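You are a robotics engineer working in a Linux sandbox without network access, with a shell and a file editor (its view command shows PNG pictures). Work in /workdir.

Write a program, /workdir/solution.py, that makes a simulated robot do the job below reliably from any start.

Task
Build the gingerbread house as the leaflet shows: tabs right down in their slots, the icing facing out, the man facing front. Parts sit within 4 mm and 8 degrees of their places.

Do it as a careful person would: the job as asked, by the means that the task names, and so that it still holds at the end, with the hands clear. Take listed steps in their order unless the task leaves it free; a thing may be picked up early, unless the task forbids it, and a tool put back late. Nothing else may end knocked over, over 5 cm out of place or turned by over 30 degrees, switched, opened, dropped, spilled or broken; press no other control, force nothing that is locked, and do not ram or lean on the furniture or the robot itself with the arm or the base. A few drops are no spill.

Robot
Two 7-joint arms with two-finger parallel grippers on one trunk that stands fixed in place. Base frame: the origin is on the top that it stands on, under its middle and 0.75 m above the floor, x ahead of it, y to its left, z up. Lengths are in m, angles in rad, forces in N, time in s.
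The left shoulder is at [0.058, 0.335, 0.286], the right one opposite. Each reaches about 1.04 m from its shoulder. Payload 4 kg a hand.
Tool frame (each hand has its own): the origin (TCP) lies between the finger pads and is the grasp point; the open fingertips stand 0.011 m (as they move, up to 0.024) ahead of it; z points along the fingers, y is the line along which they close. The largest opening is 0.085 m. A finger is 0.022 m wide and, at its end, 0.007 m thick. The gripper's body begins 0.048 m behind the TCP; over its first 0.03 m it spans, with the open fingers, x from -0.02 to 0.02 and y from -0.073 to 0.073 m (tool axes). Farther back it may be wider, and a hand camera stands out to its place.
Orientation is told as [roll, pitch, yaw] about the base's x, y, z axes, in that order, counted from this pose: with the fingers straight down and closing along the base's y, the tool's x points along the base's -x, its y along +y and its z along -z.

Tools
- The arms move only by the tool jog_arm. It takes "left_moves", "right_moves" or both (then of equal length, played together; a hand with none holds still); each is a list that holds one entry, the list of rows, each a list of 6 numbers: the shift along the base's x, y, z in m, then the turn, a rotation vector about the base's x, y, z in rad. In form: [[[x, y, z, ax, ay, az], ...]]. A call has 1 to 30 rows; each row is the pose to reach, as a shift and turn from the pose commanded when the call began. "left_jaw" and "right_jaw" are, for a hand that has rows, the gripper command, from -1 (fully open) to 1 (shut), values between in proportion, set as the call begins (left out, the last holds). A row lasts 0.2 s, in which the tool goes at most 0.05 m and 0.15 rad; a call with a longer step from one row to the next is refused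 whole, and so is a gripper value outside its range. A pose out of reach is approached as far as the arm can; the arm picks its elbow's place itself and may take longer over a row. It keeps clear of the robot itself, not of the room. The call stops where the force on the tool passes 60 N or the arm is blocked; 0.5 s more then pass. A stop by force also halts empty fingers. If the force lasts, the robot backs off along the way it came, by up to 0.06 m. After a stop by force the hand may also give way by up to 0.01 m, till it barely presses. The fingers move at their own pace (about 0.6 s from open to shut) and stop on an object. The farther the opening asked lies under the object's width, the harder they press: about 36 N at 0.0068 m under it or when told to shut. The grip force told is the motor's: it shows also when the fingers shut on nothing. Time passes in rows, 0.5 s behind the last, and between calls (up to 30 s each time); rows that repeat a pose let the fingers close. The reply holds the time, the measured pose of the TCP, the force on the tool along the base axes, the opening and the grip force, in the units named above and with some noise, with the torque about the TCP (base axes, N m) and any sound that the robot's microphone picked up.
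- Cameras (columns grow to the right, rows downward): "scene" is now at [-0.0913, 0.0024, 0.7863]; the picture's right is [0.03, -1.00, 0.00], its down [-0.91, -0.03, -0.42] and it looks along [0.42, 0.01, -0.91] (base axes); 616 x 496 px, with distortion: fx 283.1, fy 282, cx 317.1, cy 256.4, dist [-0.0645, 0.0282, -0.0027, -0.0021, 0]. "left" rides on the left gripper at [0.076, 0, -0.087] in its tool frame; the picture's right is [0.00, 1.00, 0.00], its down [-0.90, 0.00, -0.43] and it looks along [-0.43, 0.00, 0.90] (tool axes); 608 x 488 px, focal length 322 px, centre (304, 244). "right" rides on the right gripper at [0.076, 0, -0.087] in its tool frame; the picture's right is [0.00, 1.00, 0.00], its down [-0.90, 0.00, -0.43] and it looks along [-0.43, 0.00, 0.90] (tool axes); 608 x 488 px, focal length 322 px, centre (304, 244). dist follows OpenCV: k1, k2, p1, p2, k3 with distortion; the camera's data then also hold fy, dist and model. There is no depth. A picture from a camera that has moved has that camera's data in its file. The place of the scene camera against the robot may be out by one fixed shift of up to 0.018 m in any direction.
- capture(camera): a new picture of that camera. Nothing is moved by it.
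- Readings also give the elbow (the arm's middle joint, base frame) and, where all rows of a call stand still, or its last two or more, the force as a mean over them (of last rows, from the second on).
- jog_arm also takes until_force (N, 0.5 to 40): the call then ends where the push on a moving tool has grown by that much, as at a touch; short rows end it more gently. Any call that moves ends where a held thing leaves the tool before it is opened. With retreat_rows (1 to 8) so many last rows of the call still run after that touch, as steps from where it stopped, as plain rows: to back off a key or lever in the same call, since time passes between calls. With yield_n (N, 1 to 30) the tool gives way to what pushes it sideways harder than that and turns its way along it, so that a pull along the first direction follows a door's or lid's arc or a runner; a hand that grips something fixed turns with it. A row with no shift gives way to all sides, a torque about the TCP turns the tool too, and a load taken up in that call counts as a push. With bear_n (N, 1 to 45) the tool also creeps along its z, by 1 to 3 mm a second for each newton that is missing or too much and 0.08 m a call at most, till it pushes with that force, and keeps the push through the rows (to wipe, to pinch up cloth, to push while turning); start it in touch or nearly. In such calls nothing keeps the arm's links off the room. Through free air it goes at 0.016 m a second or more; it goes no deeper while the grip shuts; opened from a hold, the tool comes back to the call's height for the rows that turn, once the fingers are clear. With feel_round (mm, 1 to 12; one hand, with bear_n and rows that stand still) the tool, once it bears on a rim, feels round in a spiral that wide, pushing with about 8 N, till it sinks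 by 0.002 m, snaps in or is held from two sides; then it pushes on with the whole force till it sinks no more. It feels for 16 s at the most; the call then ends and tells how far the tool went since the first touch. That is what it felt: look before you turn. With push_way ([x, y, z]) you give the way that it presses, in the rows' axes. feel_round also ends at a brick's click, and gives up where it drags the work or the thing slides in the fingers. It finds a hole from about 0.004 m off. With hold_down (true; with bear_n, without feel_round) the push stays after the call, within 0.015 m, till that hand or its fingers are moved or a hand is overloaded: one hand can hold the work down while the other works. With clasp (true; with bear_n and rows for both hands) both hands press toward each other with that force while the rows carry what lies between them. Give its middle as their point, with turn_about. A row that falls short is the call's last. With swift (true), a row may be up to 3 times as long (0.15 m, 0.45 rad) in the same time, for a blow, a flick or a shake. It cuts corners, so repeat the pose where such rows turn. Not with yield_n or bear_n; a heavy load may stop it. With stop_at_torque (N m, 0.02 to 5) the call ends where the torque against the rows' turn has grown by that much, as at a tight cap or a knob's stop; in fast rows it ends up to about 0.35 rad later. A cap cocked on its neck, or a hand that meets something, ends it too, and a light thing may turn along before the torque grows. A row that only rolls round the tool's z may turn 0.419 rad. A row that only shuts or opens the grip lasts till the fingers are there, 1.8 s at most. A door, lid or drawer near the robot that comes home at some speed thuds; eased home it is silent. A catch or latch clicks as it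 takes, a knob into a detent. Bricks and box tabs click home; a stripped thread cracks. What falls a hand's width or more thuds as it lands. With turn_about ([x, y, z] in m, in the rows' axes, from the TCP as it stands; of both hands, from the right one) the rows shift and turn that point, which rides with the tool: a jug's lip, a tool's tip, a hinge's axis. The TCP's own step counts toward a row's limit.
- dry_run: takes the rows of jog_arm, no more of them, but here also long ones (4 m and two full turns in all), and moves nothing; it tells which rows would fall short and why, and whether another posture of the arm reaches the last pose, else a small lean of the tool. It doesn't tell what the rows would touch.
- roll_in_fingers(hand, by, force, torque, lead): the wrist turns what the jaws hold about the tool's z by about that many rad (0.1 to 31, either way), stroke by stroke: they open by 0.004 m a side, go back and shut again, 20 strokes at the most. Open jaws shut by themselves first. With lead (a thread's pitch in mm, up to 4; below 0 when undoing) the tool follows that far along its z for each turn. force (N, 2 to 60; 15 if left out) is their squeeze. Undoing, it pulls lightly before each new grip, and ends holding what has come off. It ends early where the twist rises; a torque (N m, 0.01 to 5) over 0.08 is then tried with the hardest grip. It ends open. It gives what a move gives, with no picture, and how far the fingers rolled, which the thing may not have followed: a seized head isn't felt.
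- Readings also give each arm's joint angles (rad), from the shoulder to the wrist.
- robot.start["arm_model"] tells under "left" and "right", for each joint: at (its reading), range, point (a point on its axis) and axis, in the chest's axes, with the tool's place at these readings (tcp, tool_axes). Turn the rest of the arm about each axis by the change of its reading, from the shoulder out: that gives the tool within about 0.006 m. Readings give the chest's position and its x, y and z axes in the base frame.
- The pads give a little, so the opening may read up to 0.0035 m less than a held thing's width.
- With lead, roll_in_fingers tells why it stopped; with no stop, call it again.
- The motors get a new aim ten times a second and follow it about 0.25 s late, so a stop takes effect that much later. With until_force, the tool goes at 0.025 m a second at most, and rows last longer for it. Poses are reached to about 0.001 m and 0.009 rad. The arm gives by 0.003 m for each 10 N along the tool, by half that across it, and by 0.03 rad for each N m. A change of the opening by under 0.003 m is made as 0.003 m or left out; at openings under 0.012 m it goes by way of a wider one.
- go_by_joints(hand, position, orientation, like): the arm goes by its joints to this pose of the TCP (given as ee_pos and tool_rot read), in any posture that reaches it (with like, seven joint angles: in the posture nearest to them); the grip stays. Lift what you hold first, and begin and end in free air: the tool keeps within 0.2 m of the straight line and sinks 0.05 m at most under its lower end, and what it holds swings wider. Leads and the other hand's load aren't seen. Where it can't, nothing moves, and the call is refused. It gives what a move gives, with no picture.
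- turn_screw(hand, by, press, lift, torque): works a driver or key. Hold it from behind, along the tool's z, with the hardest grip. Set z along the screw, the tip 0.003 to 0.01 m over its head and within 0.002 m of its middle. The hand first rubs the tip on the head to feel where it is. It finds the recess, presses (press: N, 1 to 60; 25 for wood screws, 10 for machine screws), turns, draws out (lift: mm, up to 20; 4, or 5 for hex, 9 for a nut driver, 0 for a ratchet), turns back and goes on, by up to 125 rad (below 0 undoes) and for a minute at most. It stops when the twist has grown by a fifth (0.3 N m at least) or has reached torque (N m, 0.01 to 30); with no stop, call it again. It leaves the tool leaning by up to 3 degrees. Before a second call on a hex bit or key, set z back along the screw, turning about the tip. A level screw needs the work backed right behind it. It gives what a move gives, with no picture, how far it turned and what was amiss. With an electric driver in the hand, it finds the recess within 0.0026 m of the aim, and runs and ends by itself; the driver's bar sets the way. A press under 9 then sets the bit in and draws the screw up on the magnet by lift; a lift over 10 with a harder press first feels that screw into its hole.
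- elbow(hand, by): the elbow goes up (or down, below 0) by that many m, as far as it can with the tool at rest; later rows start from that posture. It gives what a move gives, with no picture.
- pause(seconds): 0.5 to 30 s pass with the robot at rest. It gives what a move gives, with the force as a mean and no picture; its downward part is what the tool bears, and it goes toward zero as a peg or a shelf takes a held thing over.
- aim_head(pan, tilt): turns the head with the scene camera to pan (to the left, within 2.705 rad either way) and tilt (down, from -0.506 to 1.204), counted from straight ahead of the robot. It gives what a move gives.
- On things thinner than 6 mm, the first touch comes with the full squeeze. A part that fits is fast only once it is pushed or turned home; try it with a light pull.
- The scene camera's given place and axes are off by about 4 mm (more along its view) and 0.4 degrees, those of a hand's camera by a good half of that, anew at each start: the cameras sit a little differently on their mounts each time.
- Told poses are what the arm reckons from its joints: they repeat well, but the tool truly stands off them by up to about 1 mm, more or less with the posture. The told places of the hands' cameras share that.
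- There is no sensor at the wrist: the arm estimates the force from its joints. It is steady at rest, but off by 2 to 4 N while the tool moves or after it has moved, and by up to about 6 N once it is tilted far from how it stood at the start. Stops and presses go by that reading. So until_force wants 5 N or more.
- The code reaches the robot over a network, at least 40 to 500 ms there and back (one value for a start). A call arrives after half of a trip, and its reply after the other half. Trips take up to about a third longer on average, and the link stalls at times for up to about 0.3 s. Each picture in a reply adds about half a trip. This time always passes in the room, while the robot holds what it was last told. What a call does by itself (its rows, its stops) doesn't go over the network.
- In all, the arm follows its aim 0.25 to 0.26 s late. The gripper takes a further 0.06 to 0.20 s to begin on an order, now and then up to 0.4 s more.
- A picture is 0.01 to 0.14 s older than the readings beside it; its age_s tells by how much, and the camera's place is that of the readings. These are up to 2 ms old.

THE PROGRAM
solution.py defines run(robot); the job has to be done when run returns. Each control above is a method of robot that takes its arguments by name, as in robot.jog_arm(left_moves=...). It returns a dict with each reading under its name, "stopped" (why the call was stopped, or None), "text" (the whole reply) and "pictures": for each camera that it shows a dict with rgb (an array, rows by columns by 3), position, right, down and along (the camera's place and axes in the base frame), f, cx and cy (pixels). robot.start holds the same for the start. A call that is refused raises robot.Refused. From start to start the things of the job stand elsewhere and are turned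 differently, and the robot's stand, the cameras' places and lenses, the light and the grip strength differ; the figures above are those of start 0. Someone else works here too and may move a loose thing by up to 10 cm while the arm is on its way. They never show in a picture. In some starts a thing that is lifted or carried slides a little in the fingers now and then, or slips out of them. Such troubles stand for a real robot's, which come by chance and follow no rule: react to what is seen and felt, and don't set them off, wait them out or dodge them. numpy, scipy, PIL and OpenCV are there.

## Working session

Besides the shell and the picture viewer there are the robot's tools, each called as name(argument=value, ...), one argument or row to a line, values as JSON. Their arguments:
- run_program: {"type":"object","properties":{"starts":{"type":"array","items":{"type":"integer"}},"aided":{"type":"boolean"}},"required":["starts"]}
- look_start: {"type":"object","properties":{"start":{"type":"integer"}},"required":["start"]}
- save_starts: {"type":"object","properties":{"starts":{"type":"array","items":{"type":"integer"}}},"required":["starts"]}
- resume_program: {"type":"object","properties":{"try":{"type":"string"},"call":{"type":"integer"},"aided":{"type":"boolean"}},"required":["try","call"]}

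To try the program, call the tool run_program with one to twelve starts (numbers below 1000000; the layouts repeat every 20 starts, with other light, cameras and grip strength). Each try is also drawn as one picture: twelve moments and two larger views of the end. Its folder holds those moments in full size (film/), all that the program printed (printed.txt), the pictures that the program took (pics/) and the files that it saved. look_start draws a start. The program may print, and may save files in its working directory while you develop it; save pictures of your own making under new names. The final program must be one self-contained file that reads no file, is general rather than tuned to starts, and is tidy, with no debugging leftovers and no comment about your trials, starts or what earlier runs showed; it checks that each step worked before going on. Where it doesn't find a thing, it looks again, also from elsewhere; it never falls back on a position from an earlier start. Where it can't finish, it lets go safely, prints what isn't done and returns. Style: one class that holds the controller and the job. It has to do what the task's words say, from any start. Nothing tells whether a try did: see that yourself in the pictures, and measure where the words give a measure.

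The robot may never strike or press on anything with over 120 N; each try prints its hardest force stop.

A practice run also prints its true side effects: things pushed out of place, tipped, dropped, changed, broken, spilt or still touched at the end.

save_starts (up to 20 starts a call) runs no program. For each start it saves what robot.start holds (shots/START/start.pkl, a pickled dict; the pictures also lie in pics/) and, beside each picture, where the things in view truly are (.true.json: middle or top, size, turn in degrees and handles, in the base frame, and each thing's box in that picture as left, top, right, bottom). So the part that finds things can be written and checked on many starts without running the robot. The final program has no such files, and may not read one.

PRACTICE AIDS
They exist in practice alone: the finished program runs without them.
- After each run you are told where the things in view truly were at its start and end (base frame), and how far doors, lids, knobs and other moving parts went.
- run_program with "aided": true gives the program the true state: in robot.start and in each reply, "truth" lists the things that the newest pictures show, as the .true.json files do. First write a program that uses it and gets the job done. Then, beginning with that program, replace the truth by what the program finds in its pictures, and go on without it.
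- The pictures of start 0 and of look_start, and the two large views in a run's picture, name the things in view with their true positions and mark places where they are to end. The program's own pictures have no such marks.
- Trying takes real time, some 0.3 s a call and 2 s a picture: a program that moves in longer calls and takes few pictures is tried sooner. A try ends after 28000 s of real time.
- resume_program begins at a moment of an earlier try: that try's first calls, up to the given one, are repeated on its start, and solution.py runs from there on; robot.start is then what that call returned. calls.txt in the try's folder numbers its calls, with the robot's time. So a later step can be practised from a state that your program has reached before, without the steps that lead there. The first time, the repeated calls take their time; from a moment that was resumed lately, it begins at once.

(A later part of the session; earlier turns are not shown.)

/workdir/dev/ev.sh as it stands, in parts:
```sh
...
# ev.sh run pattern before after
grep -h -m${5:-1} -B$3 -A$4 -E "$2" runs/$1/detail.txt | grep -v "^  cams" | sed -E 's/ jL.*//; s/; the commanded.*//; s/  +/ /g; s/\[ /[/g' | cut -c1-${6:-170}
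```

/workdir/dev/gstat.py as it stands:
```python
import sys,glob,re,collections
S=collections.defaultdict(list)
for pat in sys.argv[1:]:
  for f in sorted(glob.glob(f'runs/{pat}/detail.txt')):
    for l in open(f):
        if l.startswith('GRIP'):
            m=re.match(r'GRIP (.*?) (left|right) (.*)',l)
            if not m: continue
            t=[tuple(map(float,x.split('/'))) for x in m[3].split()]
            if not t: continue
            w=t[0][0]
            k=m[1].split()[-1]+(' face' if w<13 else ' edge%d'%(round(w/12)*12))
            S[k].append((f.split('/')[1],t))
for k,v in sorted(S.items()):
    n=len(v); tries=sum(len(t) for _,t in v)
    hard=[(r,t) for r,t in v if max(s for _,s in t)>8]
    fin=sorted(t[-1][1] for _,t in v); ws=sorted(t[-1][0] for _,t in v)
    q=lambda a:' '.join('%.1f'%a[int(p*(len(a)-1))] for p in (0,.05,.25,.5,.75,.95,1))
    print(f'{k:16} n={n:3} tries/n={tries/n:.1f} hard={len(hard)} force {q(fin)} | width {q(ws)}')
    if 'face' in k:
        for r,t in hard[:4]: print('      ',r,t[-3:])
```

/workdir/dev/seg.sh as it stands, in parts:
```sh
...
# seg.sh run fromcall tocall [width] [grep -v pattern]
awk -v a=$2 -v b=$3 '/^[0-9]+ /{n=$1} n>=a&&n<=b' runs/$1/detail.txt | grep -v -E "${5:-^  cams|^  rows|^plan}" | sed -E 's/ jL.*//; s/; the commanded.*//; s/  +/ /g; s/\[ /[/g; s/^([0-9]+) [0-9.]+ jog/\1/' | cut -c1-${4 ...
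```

run_program(
  starts=[200,204,208,211,212,213,214,215,216,217,218,219],
)

```text
start 200: the program ran to its end; ended at 628 s after 384 calls; force stops 0; side effects: none; picture: runs/035_start200/film.png
truly, at the start (base frame, m): door gable middle [0.263, -0.143, 0.076], turned 45.0 degrees; window gable middle [0.173, -0.053, 0.076], turned 45.0 degrees; gingerbread wall middle [0.581, 0.204, 0.043], turned 45.0 degrees; gingerbread wall middle [0.507, 0.278, 0.043], turned 45.0 degrees; gingerbread fir middle [0.315, -0.251, 0.054], turned 45.0 degrees; gingerbread fir middle [0.704, 0.152, 0.054], turned 45.0 degrees; gingerbread man middle [0.376, -0.192, 0.05], turned 45.0 degrees; gingerbread roof middle [0.121, -0.197, 0.05], turned 135.0 degrees; gingerbread roof middle [0.646, 0.328, 0.05], turned -45.0 degrees; candy stick middle [0.713, 0.113, 0.02], turned 42.0 degrees; lollipop middle [0.643, 0.092, 0.049], turned 45.0 degrees; lollipop middle [0.76, 0.209, 0.049], turned 45.0 degrees; gingerbread leaflet middle [0.235, 0.241, 0.133], turned 45.0 degrees; gingerbread ground middle [0.407, 0.053, 0.019], turned 45.0 degrees; gingerbread work board middle [0.435, 0.032, 0.013], turned 45.0 degrees; spinner lid middle [0.503, 0.649, 0.156], turned to -0.0 degrees (shut 0.0, open 100.0)
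truly, at the end (base frame, m): door gable middle [0.427, 0.032, 0.08], turned 45.0 degrees; window gable middle [0.356, 0.104, 0.08], turned -135.0 degrees; gingerbread wall middle [0.354, 0.031, 0.047], turned -45.0 degrees; gingerbread wall middle [0.428, 0.106, 0.047], turned 135.0 degrees; gingerbread fir middle [0.39, -0.06, 0.058], turned 45.0 degrees; gingerbread fir middle [0.52, 0.07, 0.058], turned 45.0 degrees; gingerbread man middle [0.438, -0.028, 0.054], turned 45.0 degrees; gingerbread roof middle [0.421, 0.098, 0.104], turned 135.0 degrees; gingerbread roof middle [0.362, 0.038, 0.104], turned -45.0 degrees; candy stick middle [0.391, 0.069, 0.14], turned -45.0 degrees; lollipop middle [0.458, 0.147, 0.052], turned 45.0 degrees; lollipop middle [0.313, 0.002, 0.052], turned 45.0 degrees; gingerbread ground middle [0.407, 0.053, 0.019], turned 45.0 degrees; gingerbread leaflet middle [0.235, 0.241, 0.133], turned 45.0 degrees; gingerbread work board middle [0.435, 0.032, 0.013], turned 45.0 degrees
truly, parts that move: spinner lid turns from 0 (shut) to 100 (open) degrees: -0 at the start, -0 to -0 on the way, -0 at the end; coffee mill crank turns from 0 (shut) to 360 (open) degrees: -0 at the start, -0 to -0 on the way, -0 at the end; spinner basket turns from 0 (shut) to 360 (open) degrees: -0 at the start, -0 to -0 on the way, -0 at the end
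candy stick: it has slipped out of the fingers
The house is built.
calls 384 t 627.9 site [405.65  53.1   26.42   0.12   0.04  44.98]

start 204: the program ran to its end; ended at 635 s after 350 calls; force stops 0; side effects: none; picture: runs/035_start204/film.png
truly, at the start (base frame, m): door gable middle [0.263, -0.143, 0.076], turned 45.0 degrees; window gable middle [0.173, -0.053, 0.076], turned 45.0 degrees; gingerbread wall middle [0.581, 0.204, 0.043], turned 45.0 degrees; gingerbread wall middle [0.507, 0.278, 0.043], turned 45.0 degrees; gingerbread fir middle [0.315, -0.251, 0.054], turned 45.0 degrees; gingerbread fir middle [0.704, 0.152, 0.054], turned 45.0 degrees; gingerbread man middle [0.376, -0.192, 0.05], turned 45.0 degrees; gingerbread roof middle [0.121, -0.197, 0.05], turned 135.0 degrees; gingerbread roof middle [0.646, 0.328, 0.05], turned -45.0 degrees; candy stick middle [0.566, -0.055, 0.02], turned 30.0 degrees; lollipop middle [0.643, 0.092, 0.049], turned 45.0 degrees; lollipop middle [0.76, 0.209, 0.049], turned 45.0 degrees; gingerbread ground middle [0.407, 0.053, 0.019], turned 45.0 degrees; gingerbread work board middle [0.435, 0.032, 0.013], turned 45.0 degrees; gingerbread leaflet middle [0.23, 0.237, 0.133], turned 45.0 degrees
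truly, at the end (base frame, m): door gable middle [0.428, 0.032, 0.08], turned 45.0 degrees; window gable middle [0.355, 0.104, 0.08], turned -135.0 degrees; gingerbread wall middle [0.354, 0.031, 0.047], turned -45.0 degrees; gingerbread wall middle [0.429, 0.106, 0.047], turned 135.0 degrees; gingerbread fir middle [0.39, -0.06, 0.058], turned 45.0 degrees; gingerbread fir middle [0.52, 0.07, 0.058], turned 45.0 degrees; gingerbread man middle [0.437, -0.029, 0.054], turned 45.0 degrees; gingerbread roof middle [0.422, 0.098, 0.104], turned 135.0 degrees; gingerbread roof middle [0.361, 0.038, 0.104], turned -45.0 degrees; candy stick middle [0.392, 0.068, 0.14], turned -45.0 degrees; lollipop middle [0.458, 0.147, 0.052], turned 45.0 degrees; lollipop middle [0.313, 0.001, 0.052], turned 45.0 degrees; gingerbread ground middle [0.407, 0.053, 0.019], turned 45.0 degrees; gingerbread leaflet middle [0.23, 0.237, 0.133], turned 45.0 degrees; gingerbread work board middle [0.435, 0.032, 0.013], turned 45.0 degrees
truly, parts that move: coffee mill crank turns from 0 (shut) to 360 (open) degrees: -0 at the start, -0 to -0 on the way, -0 at the end; spinner lid turns from 0 (shut) to 100 (open) degrees: -0 at the start, -0 to -0 on the way, -0 at the end; spinner basket turns from 0 (shut) to 360 (open) degrees: -0 at the start, -0 to -0 on the way, -0 at the end
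The house is built.
calls 350 t 635.0 site [406.24  52.9   25.31   0.02   0.06  45.07]

start 208: the program ran to its end; ended at 545 s after 333 calls; force stops 0; side effects: none; picture: runs/035_start208/film.png
truly, at the start (base frame, m): door gable middle [0.263, -0.143, 0.076], turned 45.0 degrees; window gable middle [0.173, -0.053, 0.076], turned 45.0 degrees; gingerbread wall middle [0.581, 0.204, 0.043], turned 45.0 degrees; gingerbread wall middle [0.507, 0.278, 0.043], turned 45.0 degrees; gingerbread fir middle [0.315, -0.251, 0.054], turned 45.0 degrees; gingerbread fir middle [0.704, 0.152, 0.054], turned 45.0 degrees; gingerbread man middle [0.376, -0.192, 0.05], turned 45.0 degrees; gingerbread roof middle [0.121, -0.197, 0.05], turned 135.0 degrees; gingerbread roof middle [0.646, 0.328, 0.05], turned -45.0 degrees; candy stick middle [0.524, -0.057, 0.02], turned 45.0 degrees; lollipop middle [0.643, 0.092, 0.049], turned 45.0 degrees; lollipop middle [0.76, 0.209, 0.049], turned 45.0 degrees; gingerbread ground middle [0.407, 0.053, 0.019], turned 45.0 degrees; gingerbread leaflet middle [0.23, 0.237, 0.133], turned 45.0 degrees; gingerbread work board middle [0.435, 0.032, 0.013], turned 45.0 degrees
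truly, at the end (base frame, m): door gable middle [0.427, 0.032, 0.08], turned 45.0 degrees; window gable middle [0.356, 0.104, 0.08], turned -135.0 degrees; gingerbread wall middle [0.353, 0.031, 0.047], turned -45.0 degrees; gingerbread wall middle [0.429, 0.106, 0.047], turned 135.0 degrees; gingerbread fir middle [0.39, -0.06, 0.058], turned 45.0 degrees; gingerbread fir middle [0.52, 0.07, 0.058], turned 45.0 degrees; gingerbread man middle [0.437, -0.028, 0.054], turned 45.0 degrees; gingerbread roof middle [0.422, 0.098, 0.104], turned 135.0 degrees; gingerbread roof middle [0.362, 0.037, 0.104], turned -45.0 degrees; candy stick middle [0.39, 0.068, 0.14], turned -45.0 degrees; lollipop middle [0.458, 0.147, 0.052], turned 45.0 degrees; lollipop middle [0.313, 0.001, 0.052], turned 45.0 degrees; gingerbread ground middle [0.407, 0.053, 0.019], turned 45.0 degrees; gingerbread leaflet middle [0.23, 0.237, 0.133], turned 45.0 degrees; gingerbread work board middle [0.435, 0.032, 0.013], turned 45.0 degrees
truly, parts that move: coffee mill crank turns from 0 (shut) to 360 (open) degrees: -0 at the start, -0 to -0 on the way, -0 at the end; spinner lid turns from 0 (shut) to 100 (open) degrees: -0 at the start, -0 to -0 on the way, -0 at the end; spinner basket turns from 0 (shut) to 360 (open) degrees: -0 at the start, -0 to -0 on the way, -0 at the end
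The house is built.
calls 333 t 545.4 site [406.5   53.04  26.19   0.1    0.07  44.99]

start 211: the program ran to its end; ended at 735 s after 386 calls; force stops 0; side effects: none; picture: runs/035_start211/film.png
truly, at the start (base frame, m): door gable middle [0.263, -0.143, 0.076], turned 45.0 degrees; window gable middle [0.173, -0.053, 0.076], turned 45.0 degrees; gingerbread wall middle [0.581, 0.204, 0.043], turned 45.0 degrees; gingerbread wall middle [0.507, 0.278, 0.043], turned 45.0 degrees; gingerbread fir middle [0.315, -0.251, 0.054], turned 45.0 degrees; gingerbread fir middle [0.704, 0.152, 0.054], turned 45.0 degrees; gingerbread man middle [0.376, -0.192, 0.05], turned 45.0 degrees; gingerbread roof middle [0.121, -0.197, 0.05], turned 135.0 degrees; gingerbread roof middle [0.646, 0.328, 0.05], turned -45.0 degrees; candy stick middle [0.602, -0.018, 0.02], turned 36.0 degrees; lollipop middle [0.643, 0.092, 0.049], turned 45.0 degrees; lollipop middle [0.76, 0.209, 0.049], turned 45.0 degrees; gingerbread ground middle [0.407, 0.053, 0.019], turned 45.0 degrees; gingerbread leaflet middle [0.216, 0.221, 0.133], turned 45.0 degrees; gingerbread work board middle [0.435, 0.032, 0.013], turned 45.0 degrees
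truly, at the end (base frame, m): door gable middle [0.427, 0.032, 0.08], turned 45.0 degrees; window gable middle [0.356, 0.104, 0.08], turned -135.0 degrees; gingerbread wall middle [0.354, 0.031, 0.047], turned -45.0 degrees; gingerbread wall middle [0.428, 0.106, 0.047], turned 135.0 degrees; gingerbread fir middle [0.39, -0.06, 0.058], turned 45.0 degrees; gingerbread fir middle [0.519, 0.07, 0.058], turned 45.0 degrees; gingerbread man middle [0.437, -0.029, 0.054], turned 45.0 degrees; gingerbread roof middle [0.421, 0.099, 0.104], turned 135.0 degrees; gingerbread roof middle [0.362, 0.038, 0.104], turned -45.0 degrees; candy stick middle [0.392, 0.069, 0.14], turned -45.0 degrees; lollipop middle [0.458, 0.147, 0.052], turned 45.0 degrees; lollipop middle [0.312, 0.001, 0.052], turned 45.0 degrees; gingerbread ground middle [0.407, 0.053, 0.019], turned 45.0 degrees; gingerbread leaflet middle [0.216, 0.221, 0.133], turned 45.0 degrees; gingerbread work board middle [0.435, 0.032, 0.013], turned 45.0 degrees
truly, parts that move: coffee mill crank turns from 0 (shut) to 360 (open) degrees: -0 at the start, -0 to -0 on the way, -0 at the end; spinner lid turns from 0 (shut) to 100 (open) degrees: -0 at the start, -0 to -0 on the way, -0 at the end; spinner basket turns from 0 (shut) to 360 (open) degrees: -0 at the start, -0 to -0 on the way, -0 at the end
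The house is built.
calls 386 t 735.2 site [406.31  53.03  26.     0.05   0.07  44.98]

start 212: the program ran to its end; ended at 803 s after 419 calls; force stops 0; side effects: none; picture: runs/035_start212/film.png
truly, at the start (base frame, m): door gable middle [0.263, -0.143, 0.076], turned 45.0 degrees; window gable middle [0.173, -0.053, 0.076], turned 45.0 degrees; gingerbread wall middle [0.581, 0.204, 0.043], turned 45.0 degrees; gingerbread wall middle [0.507, 0.278, 0.043], turned 45.0 degrees; gingerbread fir middle [0.315, -0.251, 0.054], turned 45.0 degrees; gingerbread fir middle [0.704, 0.152, 0.054], turned 45.0 degrees; gingerbread man middle [0.376, -0.192, 0.05], turned 45.0 degrees; gingerbread roof middle [0.121, -0.197, 0.05], turned 135.0 degrees; gingerbread roof middle [0.646, 0.328, 0.05], turned -45.0 degrees; candy stick middle [0.524, -0.057, 0.02], turned 45.0 degrees; lollipop middle [0.643, 0.092, 0.049], turned 45.0 degrees; lollipop middle [0.76, 0.209, 0.049], turned 45.0 degrees; gingerbread leaflet middle [0.227, 0.232, 0.133], turned 45.0 degrees; gingerbread ground middle [0.407, 0.053, 0.019], turned 45.0 degrees; gingerbread work board middle [0.435, 0.032, 0.013], turned 45.0 degrees
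truly, at the end (base frame, m): door gable middle [0.427, 0.032, 0.08], turned 45.0 degrees; window gable middle [0.356, 0.104, 0.08], turned -135.0 degrees; gingerbread wall middle [0.354, 0.031, 0.047], turned -45.0 degrees; gingerbread wall middle [0.429, 0.106, 0.047], turned 135.0 degrees; gingerbread fir middle [0.39, -0.06, 0.058], turned 45.0 degrees; gingerbread fir middle [0.52, 0.07, 0.058], turned 45.0 degrees; gingerbread man middle [0.437, -0.029, 0.054], turned 45.0 degrees; gingerbread roof middle [0.421, 0.098, 0.104], turned 135.0 degrees; gingerbread roof middle [0.362, 0.038, 0.104], turned -45.0 degrees; candy stick middle [0.391, 0.067, 0.14], turned -45.0 degrees; lollipop middle [0.458, 0.147, 0.052], turned 45.0 degrees; lollipop middle [0.312, 0.001, 0.052], turned 45.0 degrees; gingerbread ground middle [0.407, 0.053, 0.019], turned 45.0 degrees; gingerbread leaflet middle [0.227, 0.232, 0.133], turned 45.0 degrees; gingerbread work board middle [0.435, 0.032, 0.013], turned 45.0 degrees
truly, parts that move: coffee mill crank turns from 0 (shut) to 360 (open) degrees: -0 at the start, -0 to -0 on the way, -0 at the end; spinner lid turns from 0 (shut) to 100 (open) degrees: -0 at the start, -0 to -0 on the way, -0 at the end; spinner basket turns from 0 (shut) to 360 (open) degrees: -0 at the start, -0 to -0 on the way, -0 at the end
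The house is built.
calls 419 t 802.4 site [407.44  53.33  25.88   0.07   0.05  44.93]

start 213: the program ran to its end; ended at 705 s after 405 calls; force stops 0; side effects: none; picture: runs/035_start213/film.png
truly, at the start (base frame, m): door gable middle [0.263, -0.143, 0.076], turned 45.0 degrees; window gable middle [0.173, -0.053, 0.076], turned 45.0 degrees; gingerbread wall middle [0.581, 0.204, 0.043], turned 45.0 degrees; gingerbread wall middle [0.507, 0.278, 0.043], turned 45.0 degrees; gingerbread fir middle [0.315, -0.251, 0.054], turned 45.0 degrees; gingerbread fir middle [0.704, 0.152, 0.054], turned 45.0 degrees; gingerbread man middle [0.376, -0.192, 0.05], turned 45.0 degrees; gingerbread roof middle [0.121, -0.197, 0.05], turned 135.0 degrees; gingerbread roof middle [0.646, 0.328, 0.05], turned -45.0 degrees; candy stick middle [0.606, 0.003, 0.02], turned 51.0 degrees; lollipop middle [0.645, 0.093, 0.049], turned 45.0 degrees; lollipop middle [0.761, 0.209, 0.049], turned 45.0 degrees; gingerbread leaflet middle [0.23, 0.237, 0.133], turned 45.0 degrees; gingerbread ground middle [0.407, 0.053, 0.019], turned 45.0 degrees; gingerbread work board middle [0.435, 0.032, 0.013], turned 45.0 degrees
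truly, at the end (base frame, m): door gable middle [0.427, 0.032, 0.08], turned 45.0 degrees; window gable middle [0.355, 0.104, 0.08], turned -135.0 degrees; gingerbread wall middle [0.354, 0.031, 0.047], turned -45.0 degrees; gingerbread wall middle [0.429, 0.106, 0.047], turned 135.0 degrees; gingerbread fir middle [0.39, -0.06, 0.058], turned 45.0 degrees; gingerbread fir middle [0.52, 0.07, 0.058], turned 45.0 degrees; gingerbread man middle [0.437, -0.029, 0.054], turned 45.0 degrees; gingerbread roof middle [0.421, 0.098, 0.104], turned 135.0 degrees; gingerbread roof middle [0.362, 0.038, 0.104], turned -45.0 degrees; candy stick middle [0.391, 0.069, 0.14], turned -45.0 degrees; lollipop middle [0.458, 0.147, 0.052], turned 45.0 degrees; lollipop middle [0.313, 0.002, 0.052], turned 45.0 degrees; gingerbread ground middle [0.407, 0.053, 0.019], turned 45.0 degrees; gingerbread leaflet middle [0.23, 0.237, 0.133], turned 45.0 degrees; gingerbread work board middle [0.435, 0.032, 0.013], turned 45.0 degrees
truly, parts that move: coffee mill crank turns from 0 (shut) to 360 (open) degrees: -0 at the start, -0 to -0 on the way, -0 at the end; spinner lid turns from 0 (shut) to 100 (open) degrees: -0 at the start, -0 to -0 on the way, -0 at the end; spinner basket turns from 0 (shut) to 360 (open) degrees: -0 at the start, -0 to -0 on the way, -0 at the end
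The house is built.
calls 405 t 705.3 site [406.76  52.78  25.59   0.11   0.04  44.97]

start 214: the program ran to its end; ended at 522 s after 326 calls; force stops 0; side effects: none; picture: runs/035_start214/film.png
truly, at the start (base frame, m): door gable middle [0.263, -0.143, 0.076], turned 45.0 degrees; window gable middle [0.173, -0.053, 0.076], turned 45.0 degrees; gingerbread wall middle [0.581, 0.204, 0.043], turned 45.0 degrees; gingerbread wall middle [0.507, 0.278, 0.043], turned 45.0 degrees; gingerbread fir middle [0.315, -0.251, 0.054], turned 45.0 degrees; gingerbread fir middle [0.704, 0.152, 0.054], turned 45.0 degrees; gingerbread man middle [0.376, -0.192, 0.05], turned 45.0 degrees; gingerbread roof middle [0.121, -0.197, 0.05], turned 135.0 degrees; gingerbread roof middle [0.646, 0.328, 0.05], turned -45.0 degrees; candy stick middle [0.601, -0.016, 0.02], turned -142.0 degrees; lollipop middle [0.643, 0.092, 0.049], turned 45.0 degrees; lollipop middle [0.76, 0.209, 0.049], turned 45.0 degrees; gingerbread leaflet middle [0.3, 0.312, 0.133], turned 45.0 degrees; gingerbread ground middle [0.407, 0.053, 0.019], turned 45.0 degrees; gingerbread work board middle [0.435, 0.032, 0.013], turned 45.0 degrees
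truly, at the end (base frame, m): door gable middle [0.427, 0.032, 0.08], turned 45.0 degrees; window gable middle [0.356, 0.104, 0.08], turned -135.0 degrees; gingerbread wall middle [0.354, 0.031, 0.047], turned -45.0 degrees; gingerbread wall middle [0.428, 0.106, 0.047], turned 135.0 degrees; gingerbread fir middle [0.39, -0.06, 0.058], turned 45.0 degrees; gingerbread fir middle [0.52, 0.07, 0.058], turned 45.0 degrees; gingerbread man middle [0.437, -0.029, 0.054], turned 45.0 degrees; gingerbread roof middle [0.422, 0.098, 0.104], turned 135.0 degrees; gingerbread roof middle [0.361, 0.038, 0.104], turned -45.0 degrees; candy stick middle [0.392, 0.069, 0.14], turned 135.0 degrees; lollipop middle [0.458, 0.147, 0.052], turned 45.0 degrees; lollipop middle [0.313, 0.001, 0.052], turned 45.0 degrees; gingerbread leaflet middle [0.3, 0.312, 0.133], turned 45.0 degrees; gingerbread ground middle [0.407, 0.053, 0.019], turned 45.0 degrees; gingerbread work board middle [0.435, 0.032, 0.013], turned 45.0 degrees
truly, parts that move: coffee mill crank turns from 0 (shut) to 360 (open) degrees: -0 at the start, -0 to -0 on the way, -0 at the end; spinner lid turns from 0 (shut) to 100 (open) degrees: -0 at the start, -0 to -0 on the way, -0 at the end; spinner basket turns from 0 (shut) to 360 (open) degrees: -0 at the start, -0 to -0 on the way, -0 at the end
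The house is built.
calls 326 t 522.3 site [406.81  53.14  26.1    0.1    0.07  45.04]

start 215: the program ran to its end; ended at 827 s after 518 calls; force stops 0; side effects: none; picture: runs/035_start215/film.png
truly, at the start (base frame, m): door gable middle [0.298, -0.107, 0.076], turned 45.0 degrees; window gable middle [0.209, -0.018, 0.076], turned 45.0 degrees; gingerbread wall middle [0.616, 0.239, 0.043], turned 45.0 degrees; gingerbread wall middle [0.542, 0.314, 0.043], turned 45.0 degrees; gingerbread fir middle [0.35, -0.216, 0.054], turned 45.0 degrees; gingerbread fir middle [0.739, 0.187, 0.054], turned 45.0 degrees; gingerbread man middle [0.411, -0.157, 0.05], turned 45.0 degrees; gingerbread roof middle [0.157, -0.162, 0.05], turned 135.0 degrees; gingerbread roof middle [0.681, 0.363, 0.05], turned -45.0 degrees; candy stick middle [0.559, -0.022, 0.02], turned 45.0 degrees; lollipop middle [0.679, 0.127, 0.049], turned 45.0 degrees; lollipop middle [0.796, 0.244, 0.049], turned 45.0 degrees; gingerbread leaflet middle [0.265, 0.272, 0.133], turned 45.0 degrees; gingerbread ground middle [0.442, 0.088, 0.019], turned 45.0 degrees; gingerbread work board middle [0.47, 0.067, 0.013], turned 45.0 degrees
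truly, at the end (base frame, m): door gable middle [0.463, 0.067, 0.08], turned 45.0 degrees; window gable middle [0.39, 0.139, 0.08], turned -135.0 degrees; gingerbread wall middle [0.389, 0.067, 0.047], turned -46.0 degrees; gingerbread wall middle [0.464, 0.141, 0.047], turned 135.0 degrees; gingerbread fir middle [0.426, -0.025, 0.058], turned 45.0 degrees; gingerbread fir middle [0.555, 0.106, 0.058], turned 45.0 degrees; gingerbread man middle [0.473, 0.007, 0.054], turned 45.0 degrees; gingerbread roof middle [0.457, 0.133, 0.104], turned 135.0 degrees; gingerbread roof middle [0.397, 0.073, 0.104], turned -45.0 degrees; candy stick middle [0.426, 0.103, 0.14], turned -45.0 degrees; lollipop middle [0.494, 0.183, 0.052], turned 45.0 degrees; lollipop middle [0.348, 0.037, 0.052], turned 45.0 degrees; gingerbread ground middle [0.442, 0.088, 0.019], turned 45.0 degrees; gingerbread leaflet middle [0.265, 0.272, 0.133], turned 45.0 degrees; gingerbread work board middle [0.47, 0.067, 0.013], turned 45.0 degrees
truly, parts that move: coffee mill crank turns from 0 (shut) to 360 (open) degrees: -0 at the start, -0 to -0 on the way, -0 at the end; spinner lid turns from 0 (shut) to 100 (open) degrees: -0 at the start, -0 to -0 on the way, -0 at the end; spinner basket turns from 0 (shut) to 360 (open) degrees: -0 at the start, -0 to -0 on the way, -0 at the end
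The house is built.
calls 518 t 827.1 site [442.49  88.31  25.63   0.1   -0.02  45.21]

start 216: the program ran to its end; ended at 750 s after 419 calls; force stops 0; side effects: none; picture: runs/035_start216/film.png
truly, at the start (base frame, m): door gable middle [0.263, -0.143, 0.076], turned 45.0 degrees; window gable middle [0.173, -0.053, 0.076], turned 45.0 degrees; gingerbread wall middle [0.581, 0.204, 0.043], turned 45.0 degrees; gingerbread wall middle [0.507, 0.278, 0.043], turned 45.0 degrees; gingerbread fir middle [0.315, -0.251, 0.054], turned 45.0 degrees; gingerbread fir middle [0.704, 0.152, 0.054], turned 45.0 degrees; gingerbread man middle [0.376, -0.192, 0.05], turned 45.0 degrees; gingerbread roof middle [0.121, -0.197, 0.05], turned 135.0 degrees; gingerbread roof middle [0.646, 0.328, 0.05], turned -45.0 degrees; candy stick middle [0.516, -0.113, 0.02], turned 10.0 degrees; lollipop middle [0.643, 0.092, 0.049], turned 45.0 degrees; lollipop middle [0.76, 0.209, 0.049], turned 45.0 degrees; gingerbread ground middle [0.407, 0.053, 0.019], turned 45.0 degrees; gingerbread leaflet middle [0.225, 0.234, 0.133], turned 45.0 degrees; gingerbread work board middle [0.435, 0.032, 0.013], turned 45.0 degrees
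truly, at the end (base frame, m): door gable middle [0.427, 0.032, 0.08], turned 45.0 degrees; window gable middle [0.356, 0.104, 0.08], turned -135.0 degrees; gingerbread wall middle [0.354, 0.032, 0.047], turned -45.0 degrees; gingerbread wall middle [0.428, 0.105, 0.047], turned 135.0 degrees; gingerbread fir middle [0.39, -0.06, 0.058], turned 45.0 degrees; gingerbread fir middle [0.52, 0.07, 0.058], turned 45.0 degrees; gingerbread man middle [0.438, -0.029, 0.054], turned 45.0 degrees; gingerbread roof middle [0.421, 0.098, 0.104], turned 135.0 degrees; gingerbread roof middle [0.361, 0.038, 0.104], turned -45.0 degrees; candy stick middle [0.391, 0.069, 0.14], turned -45.0 degrees; lollipop middle [0.458, 0.147, 0.052], turned 45.0 degrees; lollipop middle [0.312, 0.001, 0.052], turned 45.0 degrees; gingerbread ground middle [0.407, 0.053, 0.019], turned 45.0 degrees; gingerbread leaflet middle [0.225, 0.234, 0.133], turned 45.0 degrees; gingerbread work board middle [0.435, 0.032, 0.013], turned 45.0 degrees
truly, parts that move: coffee mill crank turns from 0 (shut) to 360 (open) degrees: -0 at the start, -0 to -0 on the way, -0 at the end; spinner lid turns from 0 (shut) to 100 (open) degrees: -0 at the start, -0 to -0 on the way, -0 at the end; spinner basket turns from 0 (shut) to 360 (open) degrees: -0 at the start, -0 to -0 on the way, -0 at the end
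The house is built.
calls 419 t 749.9 site [405.15  53.02  26.72   0.13   0.07  44.91]

start 217: the program ran to its end; ended at 627 s after 406 calls; force stops 0; side effects: none; picture: runs/035_start217/film.png
truly, at the start (base frame, m): door gable middle [0.263, -0.143, 0.076], turned 45.0 degrees; window gable middle [0.173, -0.053, 0.076], turned 45.0 degrees; gingerbread wall middle [0.581, 0.204, 0.043], turned 45.0 degrees; gingerbread wall middle [0.507, 0.278, 0.043], turned 45.0 degrees; gingerbread fir middle [0.315, -0.251, 0.054], turned 45.0 degrees; gingerbread fir middle [0.704, 0.152, 0.054], turned 45.0 degrees; gingerbread man middle [0.376, -0.192, 0.05], turned 45.0 degrees; gingerbread roof middle [0.121, -0.197, 0.05], turned 135.0 degrees; gingerbread roof middle [0.646, 0.328, 0.05], turned -45.0 degrees; candy stick middle [0.238, -0.085, 0.02], turned -129.0 degrees; lollipop middle [0.643, 0.092, 0.049], turned 45.0 degrees; lollipop middle [0.76, 0.209, 0.049], turned 45.0 degrees; gingerbread leaflet middle [0.23, 0.237, 0.133], turned 45.0 degrees; gingerbread ground middle [0.407, 0.053, 0.019], turned 45.0 degrees; gingerbread work board middle [0.435, 0.032, 0.013], turned 45.0 degrees
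truly, at the end (base frame, m): door gable middle [0.427, 0.032, 0.08], turned 45.0 degrees; window gable middle [0.356, 0.104, 0.08], turned -135.0 degrees; gingerbread wall middle [0.354, 0.031, 0.047], turned -45.0 degrees; gingerbread wall middle [0.429, 0.106, 0.047], turned 135.0 degrees; gingerbread fir middle [0.39, -0.06, 0.058], turned 45.0 degrees; gingerbread fir middle [0.52, 0.07, 0.058], turned 45.0 degrees; gingerbread man middle [0.437, -0.029, 0.054], turned 45.0 degrees; gingerbread roof middle [0.421, 0.098, 0.104], turned 135.0 degrees; gingerbread roof middle [0.362, 0.038, 0.104], turned -45.0 degrees; candy stick middle [0.391, 0.068, 0.14], turned -45.0 degrees; lollipop middle [0.458, 0.147, 0.052], turned 45.0 degrees; lollipop middle [0.312, 0.001, 0.052], turned 45.0 degrees; gingerbread ground middle [0.407, 0.053, 0.019], turned 45.0 degrees; gingerbread leaflet middle [0.23, 0.237, 0.133], turned 45.0 degrees; gingerbread work board middle [0.435, 0.032, 0.013], turned 45.0 degrees
truly, parts that move: coffee mill crank turns from 0 (shut) to 360 (open) degrees: -0 at the start, -0 to -0 on the way, -0 at the end; spinner lid turns from 0 (shut) to 100 (open) degrees: -0 at the start, -0 to -0 on the way, -0 at the end; spinner basket turns from 0 (shut) to 360 (open) degrees: -0 at the start, -0 to -0 on the way, -0 at the end
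The house is built.
calls 406 t 627.0 site [407.16  52.68  25.72   0.05   0.06  45.03]

start 218: the program ran to its end; ended at 842 s after 528 calls; force stops 0; side effects: none; picture: runs/035_start218/film.png
truly, at the start (base frame, m): door gable middle [0.298, -0.107, 0.076], turned 45.0 degrees; window gable middle [0.209, -0.018, 0.076], turned 45.0 degrees; gingerbread wall middle [0.616, 0.239, 0.043], turned 45.0 degrees; gingerbread wall middle [0.542, 0.314, 0.043], turned 45.0 degrees; gingerbread fir middle [0.35, -0.216, 0.054], turned 45.0 degrees; gingerbread fir middle [0.739, 0.187, 0.054], turned 45.0 degrees; gingerbread man middle [0.411, -0.157, 0.05], turned 45.0 degrees; gingerbread roof middle [0.157, -0.162, 0.05], turned 135.0 degrees; gingerbread roof middle [0.681, 0.363, 0.05], turned -45.0 degrees; candy stick middle [0.687, 0.067, 0.02], turned -154.0 degrees; lollipop middle [0.679, 0.127, 0.049], turned 45.0 degrees; lollipop middle [0.796, 0.244, 0.049], turned 45.0 degrees; spinner lid middle [0.539, 0.685, 0.156], turned to -0.0 degrees (shut 0.0, open 100.0); spinner basket middle [0.534, 0.689, 0.08], turned to -0.0 degrees (shut 0.0, open 360.0); salad spinner middle [0.535, 0.703, 0.079], turned 45.0 degrees; spinner crank middle [0.661, 0.816, 0.063], turned to -0.0 degrees (shut 0.0, open 360.0)
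truly, at the end (base frame, m): door gable middle [0.463, 0.067, 0.08], turned 45.0 degrees; window gable middle [0.391, 0.139, 0.08], turned -135.0 degrees; gingerbread wall middle [0.389, 0.066, 0.047], turned -45.0 degrees; gingerbread wall middle [0.464, 0.141, 0.047], turned 135.0 degrees; gingerbread fir middle [0.35, -0.216, 0.054], turned 45.0 degrees; gingerbread fir middle [0.739, 0.187, 0.054], turned 45.0 degrees; gingerbread man middle [0.411, -0.157, 0.05], turned 45.0 degrees; gingerbread roof middle [0.454, 0.136, 0.104], turned 135.0 degrees; gingerbread roof middle [0.394, 0.076, 0.104], turned -45.0 degrees; candy stick middle [0.688, 0.066, 0.02], turned 28.0 degrees; lollipop middle [0.679, 0.127, 0.049], turned 45.0 degrees; lollipop middle [0.796, 0.244, 0.049], turned 45.0 degrees; gingerbread work board middle [0.47, 0.067, 0.013], turned 45.0 degrees; gingerbread ground middle [0.442, 0.088, 0.019], turned 45.0 degrees
truly, parts that move: spinner lid turns from 0 (shut) to 100 (open) degrees: -0 at the start, -0 to -0 on the way, -0 at the end; spinner basket turns from 0 (shut) to 360 (open) degrees: -0 at the start, -0 to -0 on the way, -0 at the end; spinner crank turns from 0 (shut) to 360 (open) degrees: -0 at the start, -0 to -0 on the way, -0 at the end; nutcracker lever turns from 95 (shut) to 0 (open) degrees: 95 at the start, 95 to 95 on the way, 95 at the end; coffee mill crank turns from 0 (shut) to 360 (open) degrees: -0 at the start, -0 to -0 on the way, -0 at the end
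candy stick: the fingers found no hold on it
candy stick: it does not go into its place
candy stick: it does not go into its place
candy stick: it does not go into its place
candy stick: it does not go into its place
candy stick: it does not go into its place
candy stick: it does not go into its place
candy stick: it does not go into its place
candy stick: it does not go into its place
a move through free air did not arrive
Not done: candy stick, lollipop, lollipop, man, fir, fir
calls 528 t 841.9 site [441.92  88.14  26.18   0.1    0.13  44.92]

start 219: the program ran to its end; ended at 944 s after 492 calls; force stops 0; side effects: none; picture: runs/035_start219/film.png
truly, at the start (base frame, m): door gable middle [0.263, -0.143, 0.076], turned 45.0 degrees; window gable middle [0.173, -0.053, 0.076], turned 45.0 degrees; gingerbread wall middle [0.581, 0.204, 0.043], turned 45.0 degrees; gingerbread wall middle [0.507, 0.278, 0.043], turned 45.0 degrees; gingerbread fir middle [0.315, -0.251, 0.054], turned 45.0 degrees; gingerbread fir middle [0.704, 0.152, 0.054], turned 45.0 degrees; gingerbread man middle [0.376, -0.192, 0.05], turned 45.0 degrees; gingerbread roof middle [0.121, -0.197, 0.05], turned 135.0 degrees; gingerbread roof middle [0.646, 0.328, 0.05], turned -45.0 degrees; candy stick middle [0.469, -0.141, 0.02], turned 9.0 degrees; lollipop middle [0.643, 0.092, 0.049], turned 45.0 degrees; lollipop middle [0.76, 0.209, 0.049], turned 45.0 degrees; gingerbread leaflet middle [0.23, 0.237, 0.133], turned 45.0 degrees; gingerbread ground middle [0.407, 0.053, 0.019], turned 45.0 degrees; gingerbread work board middle [0.435, 0.032, 0.013], turned 45.0 degrees
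truly, at the end (base frame, m): door gable middle [0.427, 0.032, 0.08], turned 45.0 degrees; window gable middle [0.356, 0.104, 0.08], turned -135.0 degrees; gingerbread wall middle [0.354, 0.031, 0.047], turned -45.0 degrees; gingerbread wall middle [0.429, 0.106, 0.047], turned 135.0 degrees; gingerbread fir middle [0.39, -0.06, 0.058], turned 45.0 degrees; gingerbread fir middle [0.52, 0.07, 0.058], turned 45.0 degrees; gingerbread man middle [0.438, -0.029, 0.054], turned 45.0 degrees; gingerbread roof middle [0.421, 0.098, 0.104], turned 135.0 degrees; gingerbread roof middle [0.362, 0.038, 0.104], turned -45.0 degrees; candy stick middle [0.391, 0.068, 0.14], turned -45.0 degrees; lollipop middle [0.458, 0.147, 0.052], turned 45.0 degrees; lollipop middle [0.313, 0.002, 0.052], turned 45.0 degrees; gingerbread ground middle [0.407, 0.053, 0.019], turned 45.0 degrees; gingerbread leaflet middle [0.23, 0.237, 0.133], turned 45.0 degrees; gingerbread work board middle [0.435, 0.032, 0.013], turned 45.0 degrees
truly, parts that move: coffee mill crank turns from 0 (shut) to 360 (open) degrees: -0 at the start, -0 to -0 on the way, -0 at the end; spinner lid turns from 0 (shut) to 100 (open) degrees: -0 at the start, -0 to -0 on the way, -0 at the end; spinner basket turns from 0 (shut) to 360 (open) degrees: -0 at the start, -0 to -0 on the way, -0 at the end
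The house is built.
calls 492 t 943.7 site [406.73  52.89  26.3    0.     0.04  45.15]
```

```bash
cd /workdir; awk '/^===== candy/{c=1} c' runs/035_start218/detail.txt | grep -v -E "^  cams" | sed -E 's/ jL.*//; s/; the commanded.*//; s/  +/ /g; s/\[ /[/g; s/^([0-9]+) [0-9.]+ jog/\1/' | cut -c1-160 | head -75
```

```text
===== candy stick call 155
plan candy stick [24. 0. 27.5 0. 0. 0. ] gaps [8.5 3. ]
156 12 r [-259.9 -500.7 250. ] F [0.2, 0.8, -0.4] w 0.0851 0.2 
157 26 l [135.8 -182.2 70.4] F [1.6, 1.6, 1.9] w 0.0255 0.0 
 fit 104 [61] candy stick m 0.21/56 moved [-1.27 -1.34 0.01 0.01 0.17 -0.38] at [157.62 -187.11 -11.99 -0.24 0.05 161.62]
search candy stick True 0.06
plan candy stick [24. 0. 27.5 0. 0. 0. ] gaps [8.35 3. ]
159 14 lU [135.1 -179.8 23.9] F [0.4, -2.1, 1.9] w 0.0255 0.4 stopped in row 14 (left hand): the force on the tool changed by as much as was asked; the 
160 1 l [134.4 -178.4 43.1] F [1.0, -0.6, 1.2] w 0.0255 0.1 
161 13 lU [116. -172.9 14.5] F [0.9, 0.3, 1.0] w 0.0255 0.1 
162 2 l [115.7 -173. 15.8] F [1.4, 0.5, 0.1] w 0.0103 0.1 
GRIP candy stick left 10.3/0.1
163 1 l [115.7 -173. 15.7] F [1.4, 0.2, 0.0] w 0.0255 0.0 
164 5 l [115.5 -172.5 75. ] F [1.1, -0.7, 0.0] w 0.0255 0.1 
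!!! candy stick: the fingers found no hold on it
plan candy stick [24. 0. 27.5 0. 0. 0. ] gaps [8.35 3. ]
165 3 l [134.4 -179.2 70.3] F [1.3, 0.7, 1.5] w 0.0255 0.0 
 fit 105 [62] candy stick m 0.21/45 moved [-0.82 1.42 -0. -0.01 0.01 -1.43] at [187.03 -174.67 -12. -0.02 0.01 4.57]
search candy stick True 0.05
plan candy stick [-24. 0. 27.5 0. 0. 180. ] gaps [-0.5 3. ]
167 8 l [163.1 -176.6 71. ] F [-0.6, 1.2, 1.6] w 0.0255 0.1 
 fit 106 [63] candy stick m 0.07/19 moved [-1.51 0.64 -0. -0.01 0.02 0.1 ] at [190.44 -175.52 -12. -0.01 0.02 6.1 ]
search candy stick True 0.06
plan candy stick [-36. 0. 27.5 0. 0. 180. ] gaps [8.39 -0.84]
169 14 lU [154. -179.3 15.3] F [3.4, 0.4, 0.8] w 0.0255 0.2 
170 2 l [154. -179.4 15.7] F [3.4, 0.4, 1.2] w 0.0161 16.6 
GRIP candy stick left 16.1/16.6
171 3 l [154.2 -179.4 35.5] F [2.2, 0.1, -0.8] w 0.0161 17.1 
172 13 l [-36.6 22. 167.7] F [3.4, 0.6, 0.3] w 0.0161 17.0 
 fit 108 [64, 65] candy stick m 0.17/71 moved [1.8 -0.21 -1.98 -0. 0.15 -0.26] off [0.92 2.07 32.14 -0.37 -0.07 89.64]
 fit 109 [64, 65] candy stick m 0.18/79 moved [0.22 -0.24 -2.03 -0.01 0.21 -0.25] off [0.95 0.49 32.09 -0.43 -0.02 89.65]
 fit 110 [64, 65] candy stick m 0.08/31 moved [1.03 -0.07 0.12 -0. 0.33 -0.07] off [0.83 17.3 28.22 -0.51 0.08 89.83]
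 fit 111 [64, 65] candy stick m 0.11/41 moved [1.48 -0.26 3.5 -0.02 0.32 -0.1 ] off [1.01 17.75 31.59 -0.52 0.06 89.8 ]
175 15 l [0.9 59.6 157.4] F [-0.8, -1.1, 1.0] w 0.0161 16.7 
 rows 0 6293 6139
 fit 113 [66, 67] candy stick m 0.21/89 moved [0.29 -0.03 -1.31 -0.01 1.09 -0.09] off [0.33 0.88 20.71 -0.04 1.01 -0.18]
178 8 lU [-0.7 60. 141.2] F [1.1, 0.8, -0.1] w 0.0161 16.3 stopped in row 8 (left hand): the force on the tool changed by as much as was asked; the c
 rows 0 6293 6178
 fit 115 [68, 69] candy stick m 0.23/98 moved [0.37 0.06 -0.15 -0. 0.22 0.07] off [0.53 -0.5 4.93 -0.04 0.55 -0.1 ]
181 3 l [-0.7 60.4 163.5] F [1.9, -0.3, -1.5] w 0.0161 17.1 
182 12 r [-260.1 -500.4 250. ] F [0.5, 2.1, -0.6] w 0.0851 0.1 
183 17 l [-38.1 21.7 169.7] F [1.0, -0.1, 0.8] w 0.0161 16.6 
 fit 117 [70, 71] candy stick m 0.16/67 moved [1.8 0.14 1.71 0.01 -1.38 0.1 ] off [0.41 2.29 35.5 1.34 -1.23 90.29]
 fit 118 [70, 71] candy stick m 0.15/65 moved [1.73 0.15 1.74 0.01 -1.36 0.09] off [0.4 2.21 35.52 1.33 -1.21 90.28]
 fit 119 [70, 71] candy stick m 0.18/75 moved [-1.03 0.35 -1.17 0.01 -0.68 0.24] off [0.14 7.8 38.14 2.37 -2.24 90.42]
 fit 120 [70, 71] candy stick m 0.24/103 moved [-1.31 0.17 -3.49 -0. 0.86 0.25] off [0.32 7.61 35.82 1.15 -1.05 90.45]
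186 15 l [0.3 67. 157.3] F [-0.1, -0.1, 0.9] w 0.0161 16.1 
 rows 0 6290 6126
 fit 122 [72, 73] candy stick m 0.29/120 moved [0.06 0.06 0.33 0.01 -0.04 -0.05] off [0.46 0.5 22.65 -0.04 0.15 -0.02]
189 8 lU [-0.1 66.4 140.8] F [1.0, 0.6, 0.3] w 0.0161 16.6 stopped in row 8 (left hand): the force on the tool changed by as much as was asked; the c
 rows 0 6290 6170
 fit 124 [74, 75] candy stick m 0.30/128 moved [0.15 0.04 0.26 0. -0.03 -0.02] off [1.04 0.25 6.33 -0.03 0.14 -0.05]
192 3 l [0.1 66.2 163.1] F [1.6, 1.6, -1.1] w 0.0161 16.8 
193 12 r [-260.8 -500.1 249.9] F [0.5, 0.6, 0.0] w 0.0851 0.0 
194 17 l [-45.2 21.6 168.3] F [-0.4, 1.2, 0.7] w 0.0161 16.5 
 fit 126 [76, 77] candy stick m 0.19/80 moved [-0.42 -0.04 -0.55 -0. 0.19 0.02] off [0.84 -0.03 33.41 -0.02 0.12 89.8 ]
 fit 127 [76, 77] candy stick m 0.22/93 moved [-0.18 -0.06 -0.72 -0.01 -0.03 0.09] off [0.86 0.21 33.24 0.16 -0.06 89.87]
 fit 128 [76, 77] candy stick m 0.18/73 moved [-0.48 0.08 -0.23 0. 0.39 0.12] off [0.72 0.28 35.29 1.4 -1.29 89.9 ]
 fit 129 [76, 77] candy stick m 0.15/64 moved [-0.43 0.04 -1.09 -0. 0.81 0.13] off [0.76 0.36 34.43 1.07 -0.96 89.9 ]
197 15 l [0.6 67.3 157.4] F [-0.7, 1.1, 1.3] w 0.0161 16.8 
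 rows 0 6322 6156
 fit 131 [78, 79] candy stick m 0.31/129 moved [0.07 0.16 0.39 0. 0.05 0.08] off [0.02 0.71 22.6 0.17 0.04 0.12]
200 8 lU [0.2 66.7 137.2] F [-0.4, 0.8, 5.7] w 0.0161 16.7 
 rows 0 6322 6243
 fit 133 [80, 81] candy stick m 0.31/133 moved [0.19 -0.08 0.35 -0. -0. -0.12] off [1.06 0.51 3.09 0.06 0.03 0.1 ]
203 3 l [0.3 67.2 156.9] F [1.1, 0.8, -0.5] w 0.0161 16.3 
204 12 r [-260.1 -500.1 250.2] F [-0.3, 0.9, -1.3] w 0.0851 0.1 
205 17 l [-45.6 22.1 167.6] F [0.8, 0.3, 1.0] w 0.0161 16.3 
 fit 135 [82, 83] candy stick m 0.20/83 moved [-0.45 -0.06 -0.57 -0.01 0.29 0.04] off [0.39 -0.82 32.79 -0.35 0.08 89.85]
 fit 136 [82, 83] candy stick m 0.19/80 moved [-0.32 -0.11 -0.91 -0.01 -0.04 0.1 ] off [0.44 -0.69 32.45 -0.1 -0.19 89.91]
 fit 137 [82, 83] candy stick m 0.19/77 moved [-0.38 0.06 -0.44 0. 0.13 0.09] off [0.26 -0.38 34.49 1.35 -1.61 89.9 ]
 fit 138 [82, 83] candy stick m 0.20/83 moved [-0.62 -0.07 -2.18 -0.01 1.69 0.03] off [0.39 -0.56 32.74 0.12 -0.39 89.84]
208 15 l [0. 67. 156.1] F [0.8, 0.7, 2.0] w 0.0161 16.3 
 rows 0 6285 6192
 fit 140 [84, 85] candy stick m 0.31/130 moved [0.34 0.14 0.37 0. -0.14 0.04] off [0.75 0.41 21.94 0.17 -0.27 0.32]
```

```bash
cd /workdir; awk '/^===== candy/{c=1} c' runs/035_start200/detail.txt | grep -v -E "^  cams" | sed -E 's/ jL.*//; s/; the commanded.*//; s/  +/ /g; s/\[ /[/g; s/^([0-9]+) [0-9.]+ jog/\1/' | cut -c1-160 | head -16; python3 dev/gstat.py "035*"; grep -h "^GRIP candy" runs/035*/detail.txt | cut -c22- | tr '\n' '|'; grep -h "^GRIP man" runs/035*/detail.txt | cut -c14- | tr '\n' '|'
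```

```text
===== candy stick call 177
plan candy stick [-24. 0. 27.5 0. 0. 180. ] gaps [6.5 3. ]
178 12 r [-259.9 -500.4 249.5] F [1.3, -1.6, 0.2] w 0.0851 0.0 
179 28 l [233.9 -173.5 70.1] F [0.5, -1.6, -0.1] w 0.0255 0.1 
 fit 104 [61] candy stick m 0.09/25 moved [-1.11 -1.11 -0. 0.01 -0.02 1.61] at [257.22 -175.01 -12. 0.02 0.01 175.61]
search candy stick True 0.06
plan candy stick [24. 0. 27.5 0. 0. 0. ] gaps [7.52 3. ]
181 14 lU [233. -173. 15.5] F [1.2, -1.3, 1.6] w 0.0255 0.0 
182 2 l [233. -173.2 15.8] F [1.6, -1.5, 1.2] w 0.0156 22.2 
GRIP candy stick left 15.6/22.2
183 3 l [233.3 -172.8 36. ] F [0.1, -1.0, -0.3] w 0.0156 22.5 
184 14 l [-24. 21.9 166.9] F [0.0, -0.2, 0.0] w 0.0147 17.8 
 fit 106 [62, 63] candy stick m 0.20/88 moved [-1.81 0.02 -1.78 0.01 1.68 0.18] off [-0.61 -2.32 31.56 -1.19 1.26 90.12]
 fit 107 [62, 63] candy stick m 0.29/130 moved [-1.74 0.05 -3.69 0.02 0.86 0.23] off [-0.64 -2.25 29.66 -0.54 0.62 90.17]
 fit 108 [62, 63] candy stick m 0.24/107 moved [0.51 0.02 -1.25 0.01 0.01 0.18] off [-0.61 -2.38 30.94 -1.45 1.52 90.11]
 fit 109 [62, 63] candy stick m 0.28/127 moved [0.67 0.06 -2.55 0.01 -1.12 0.25] off [-0.65 -2.26 29.63 -0.55 0.64 90.18]
fir face         n= 22 tries/n=3.5 hard=1 force 2.9 3.5 4.0 4.2 4.5 4.7 21.6 | width 6.3 7.5 7.6 7.6 7.6 7.9 8.0
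       035_start215 [(6.3, 21.6)]
gable face       n= 24 tries/n=4.5 hard=1 force 3.9 4.4 4.8 5.2 5.4 5.8 25.6 | width 7.2 7.5 7.6 7.6 7.6 7.7 7.7
       035_start214 [(7.2, 25.6)]
lollipop face    n= 87 tries/n=2.7 hard=0 force 1.1 1.3 1.8 2.9 4.2 5.2 5.9 | width 9.2 9.5 9.6 9.9 10.1 10.1 10.1
man edge48       n= 11 tries/n=1.8 hard=0 force 1.7 1.7 1.7 2.0 2.0 2.3 2.3 | width 43.0 43.0 43.2 43.2 43.2 43.3 43.3
roof face        n= 24 tries/n=2.0 hard=0 force 3.3 3.5 3.9 4.3 4.7 5.4 5.8 | width 6.6 6.6 6.7 6.8 6.8 6.9 6.9
stick edge12     n= 13 tries/n=1.0 hard=13 force 16.6 16.6 18.6 19.9 23.6 23.9 24.4 | width 15.1 15.1 15.6 16.0 16.1 16.1 16.1
stick face       n=  1 tries/n=1.0 hard=0 force 0.1 0.1 0.1 0.1 0.1 0.1 0.1 | width 10.3 10.3 10.3 10.3 10.3 10.3 10.3
wall face        n= 24 tries/n=6.4 hard=0 force 3.1 3.4 4.1 4.6 4.8 4.9 5.3 | width 7.5 7.5 7.6 7.6 7.6 7.7 8.1
 15.6/22.2| 16.1/21.8| 16.1/24.4| 15.6/23.9| 15.6/19.9| 16.0/18.6| 16.1/19.5| 15.6/23.6| 16.0/23.9| 15.1/17.0| 16.1/18.3| 10.3/0.1| 16.1/16.6| 16.1/19.7| 43.7/0.6 43.2/1.9| 43.7/1.1 43.1/2.0| 43.2/2.3| 43.2/1.2 43.6/0.8 43.2/1.7| 43.6/0.3 43.2/2.0| 43.7/0.9 43.2/1.7| 43.2/1.9| 43.7/0.7 43.3/2.0| 43.7/1.4 43.7/1.1 43.3/1.7| 43.2/2.3| 43.0/2.0|
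```

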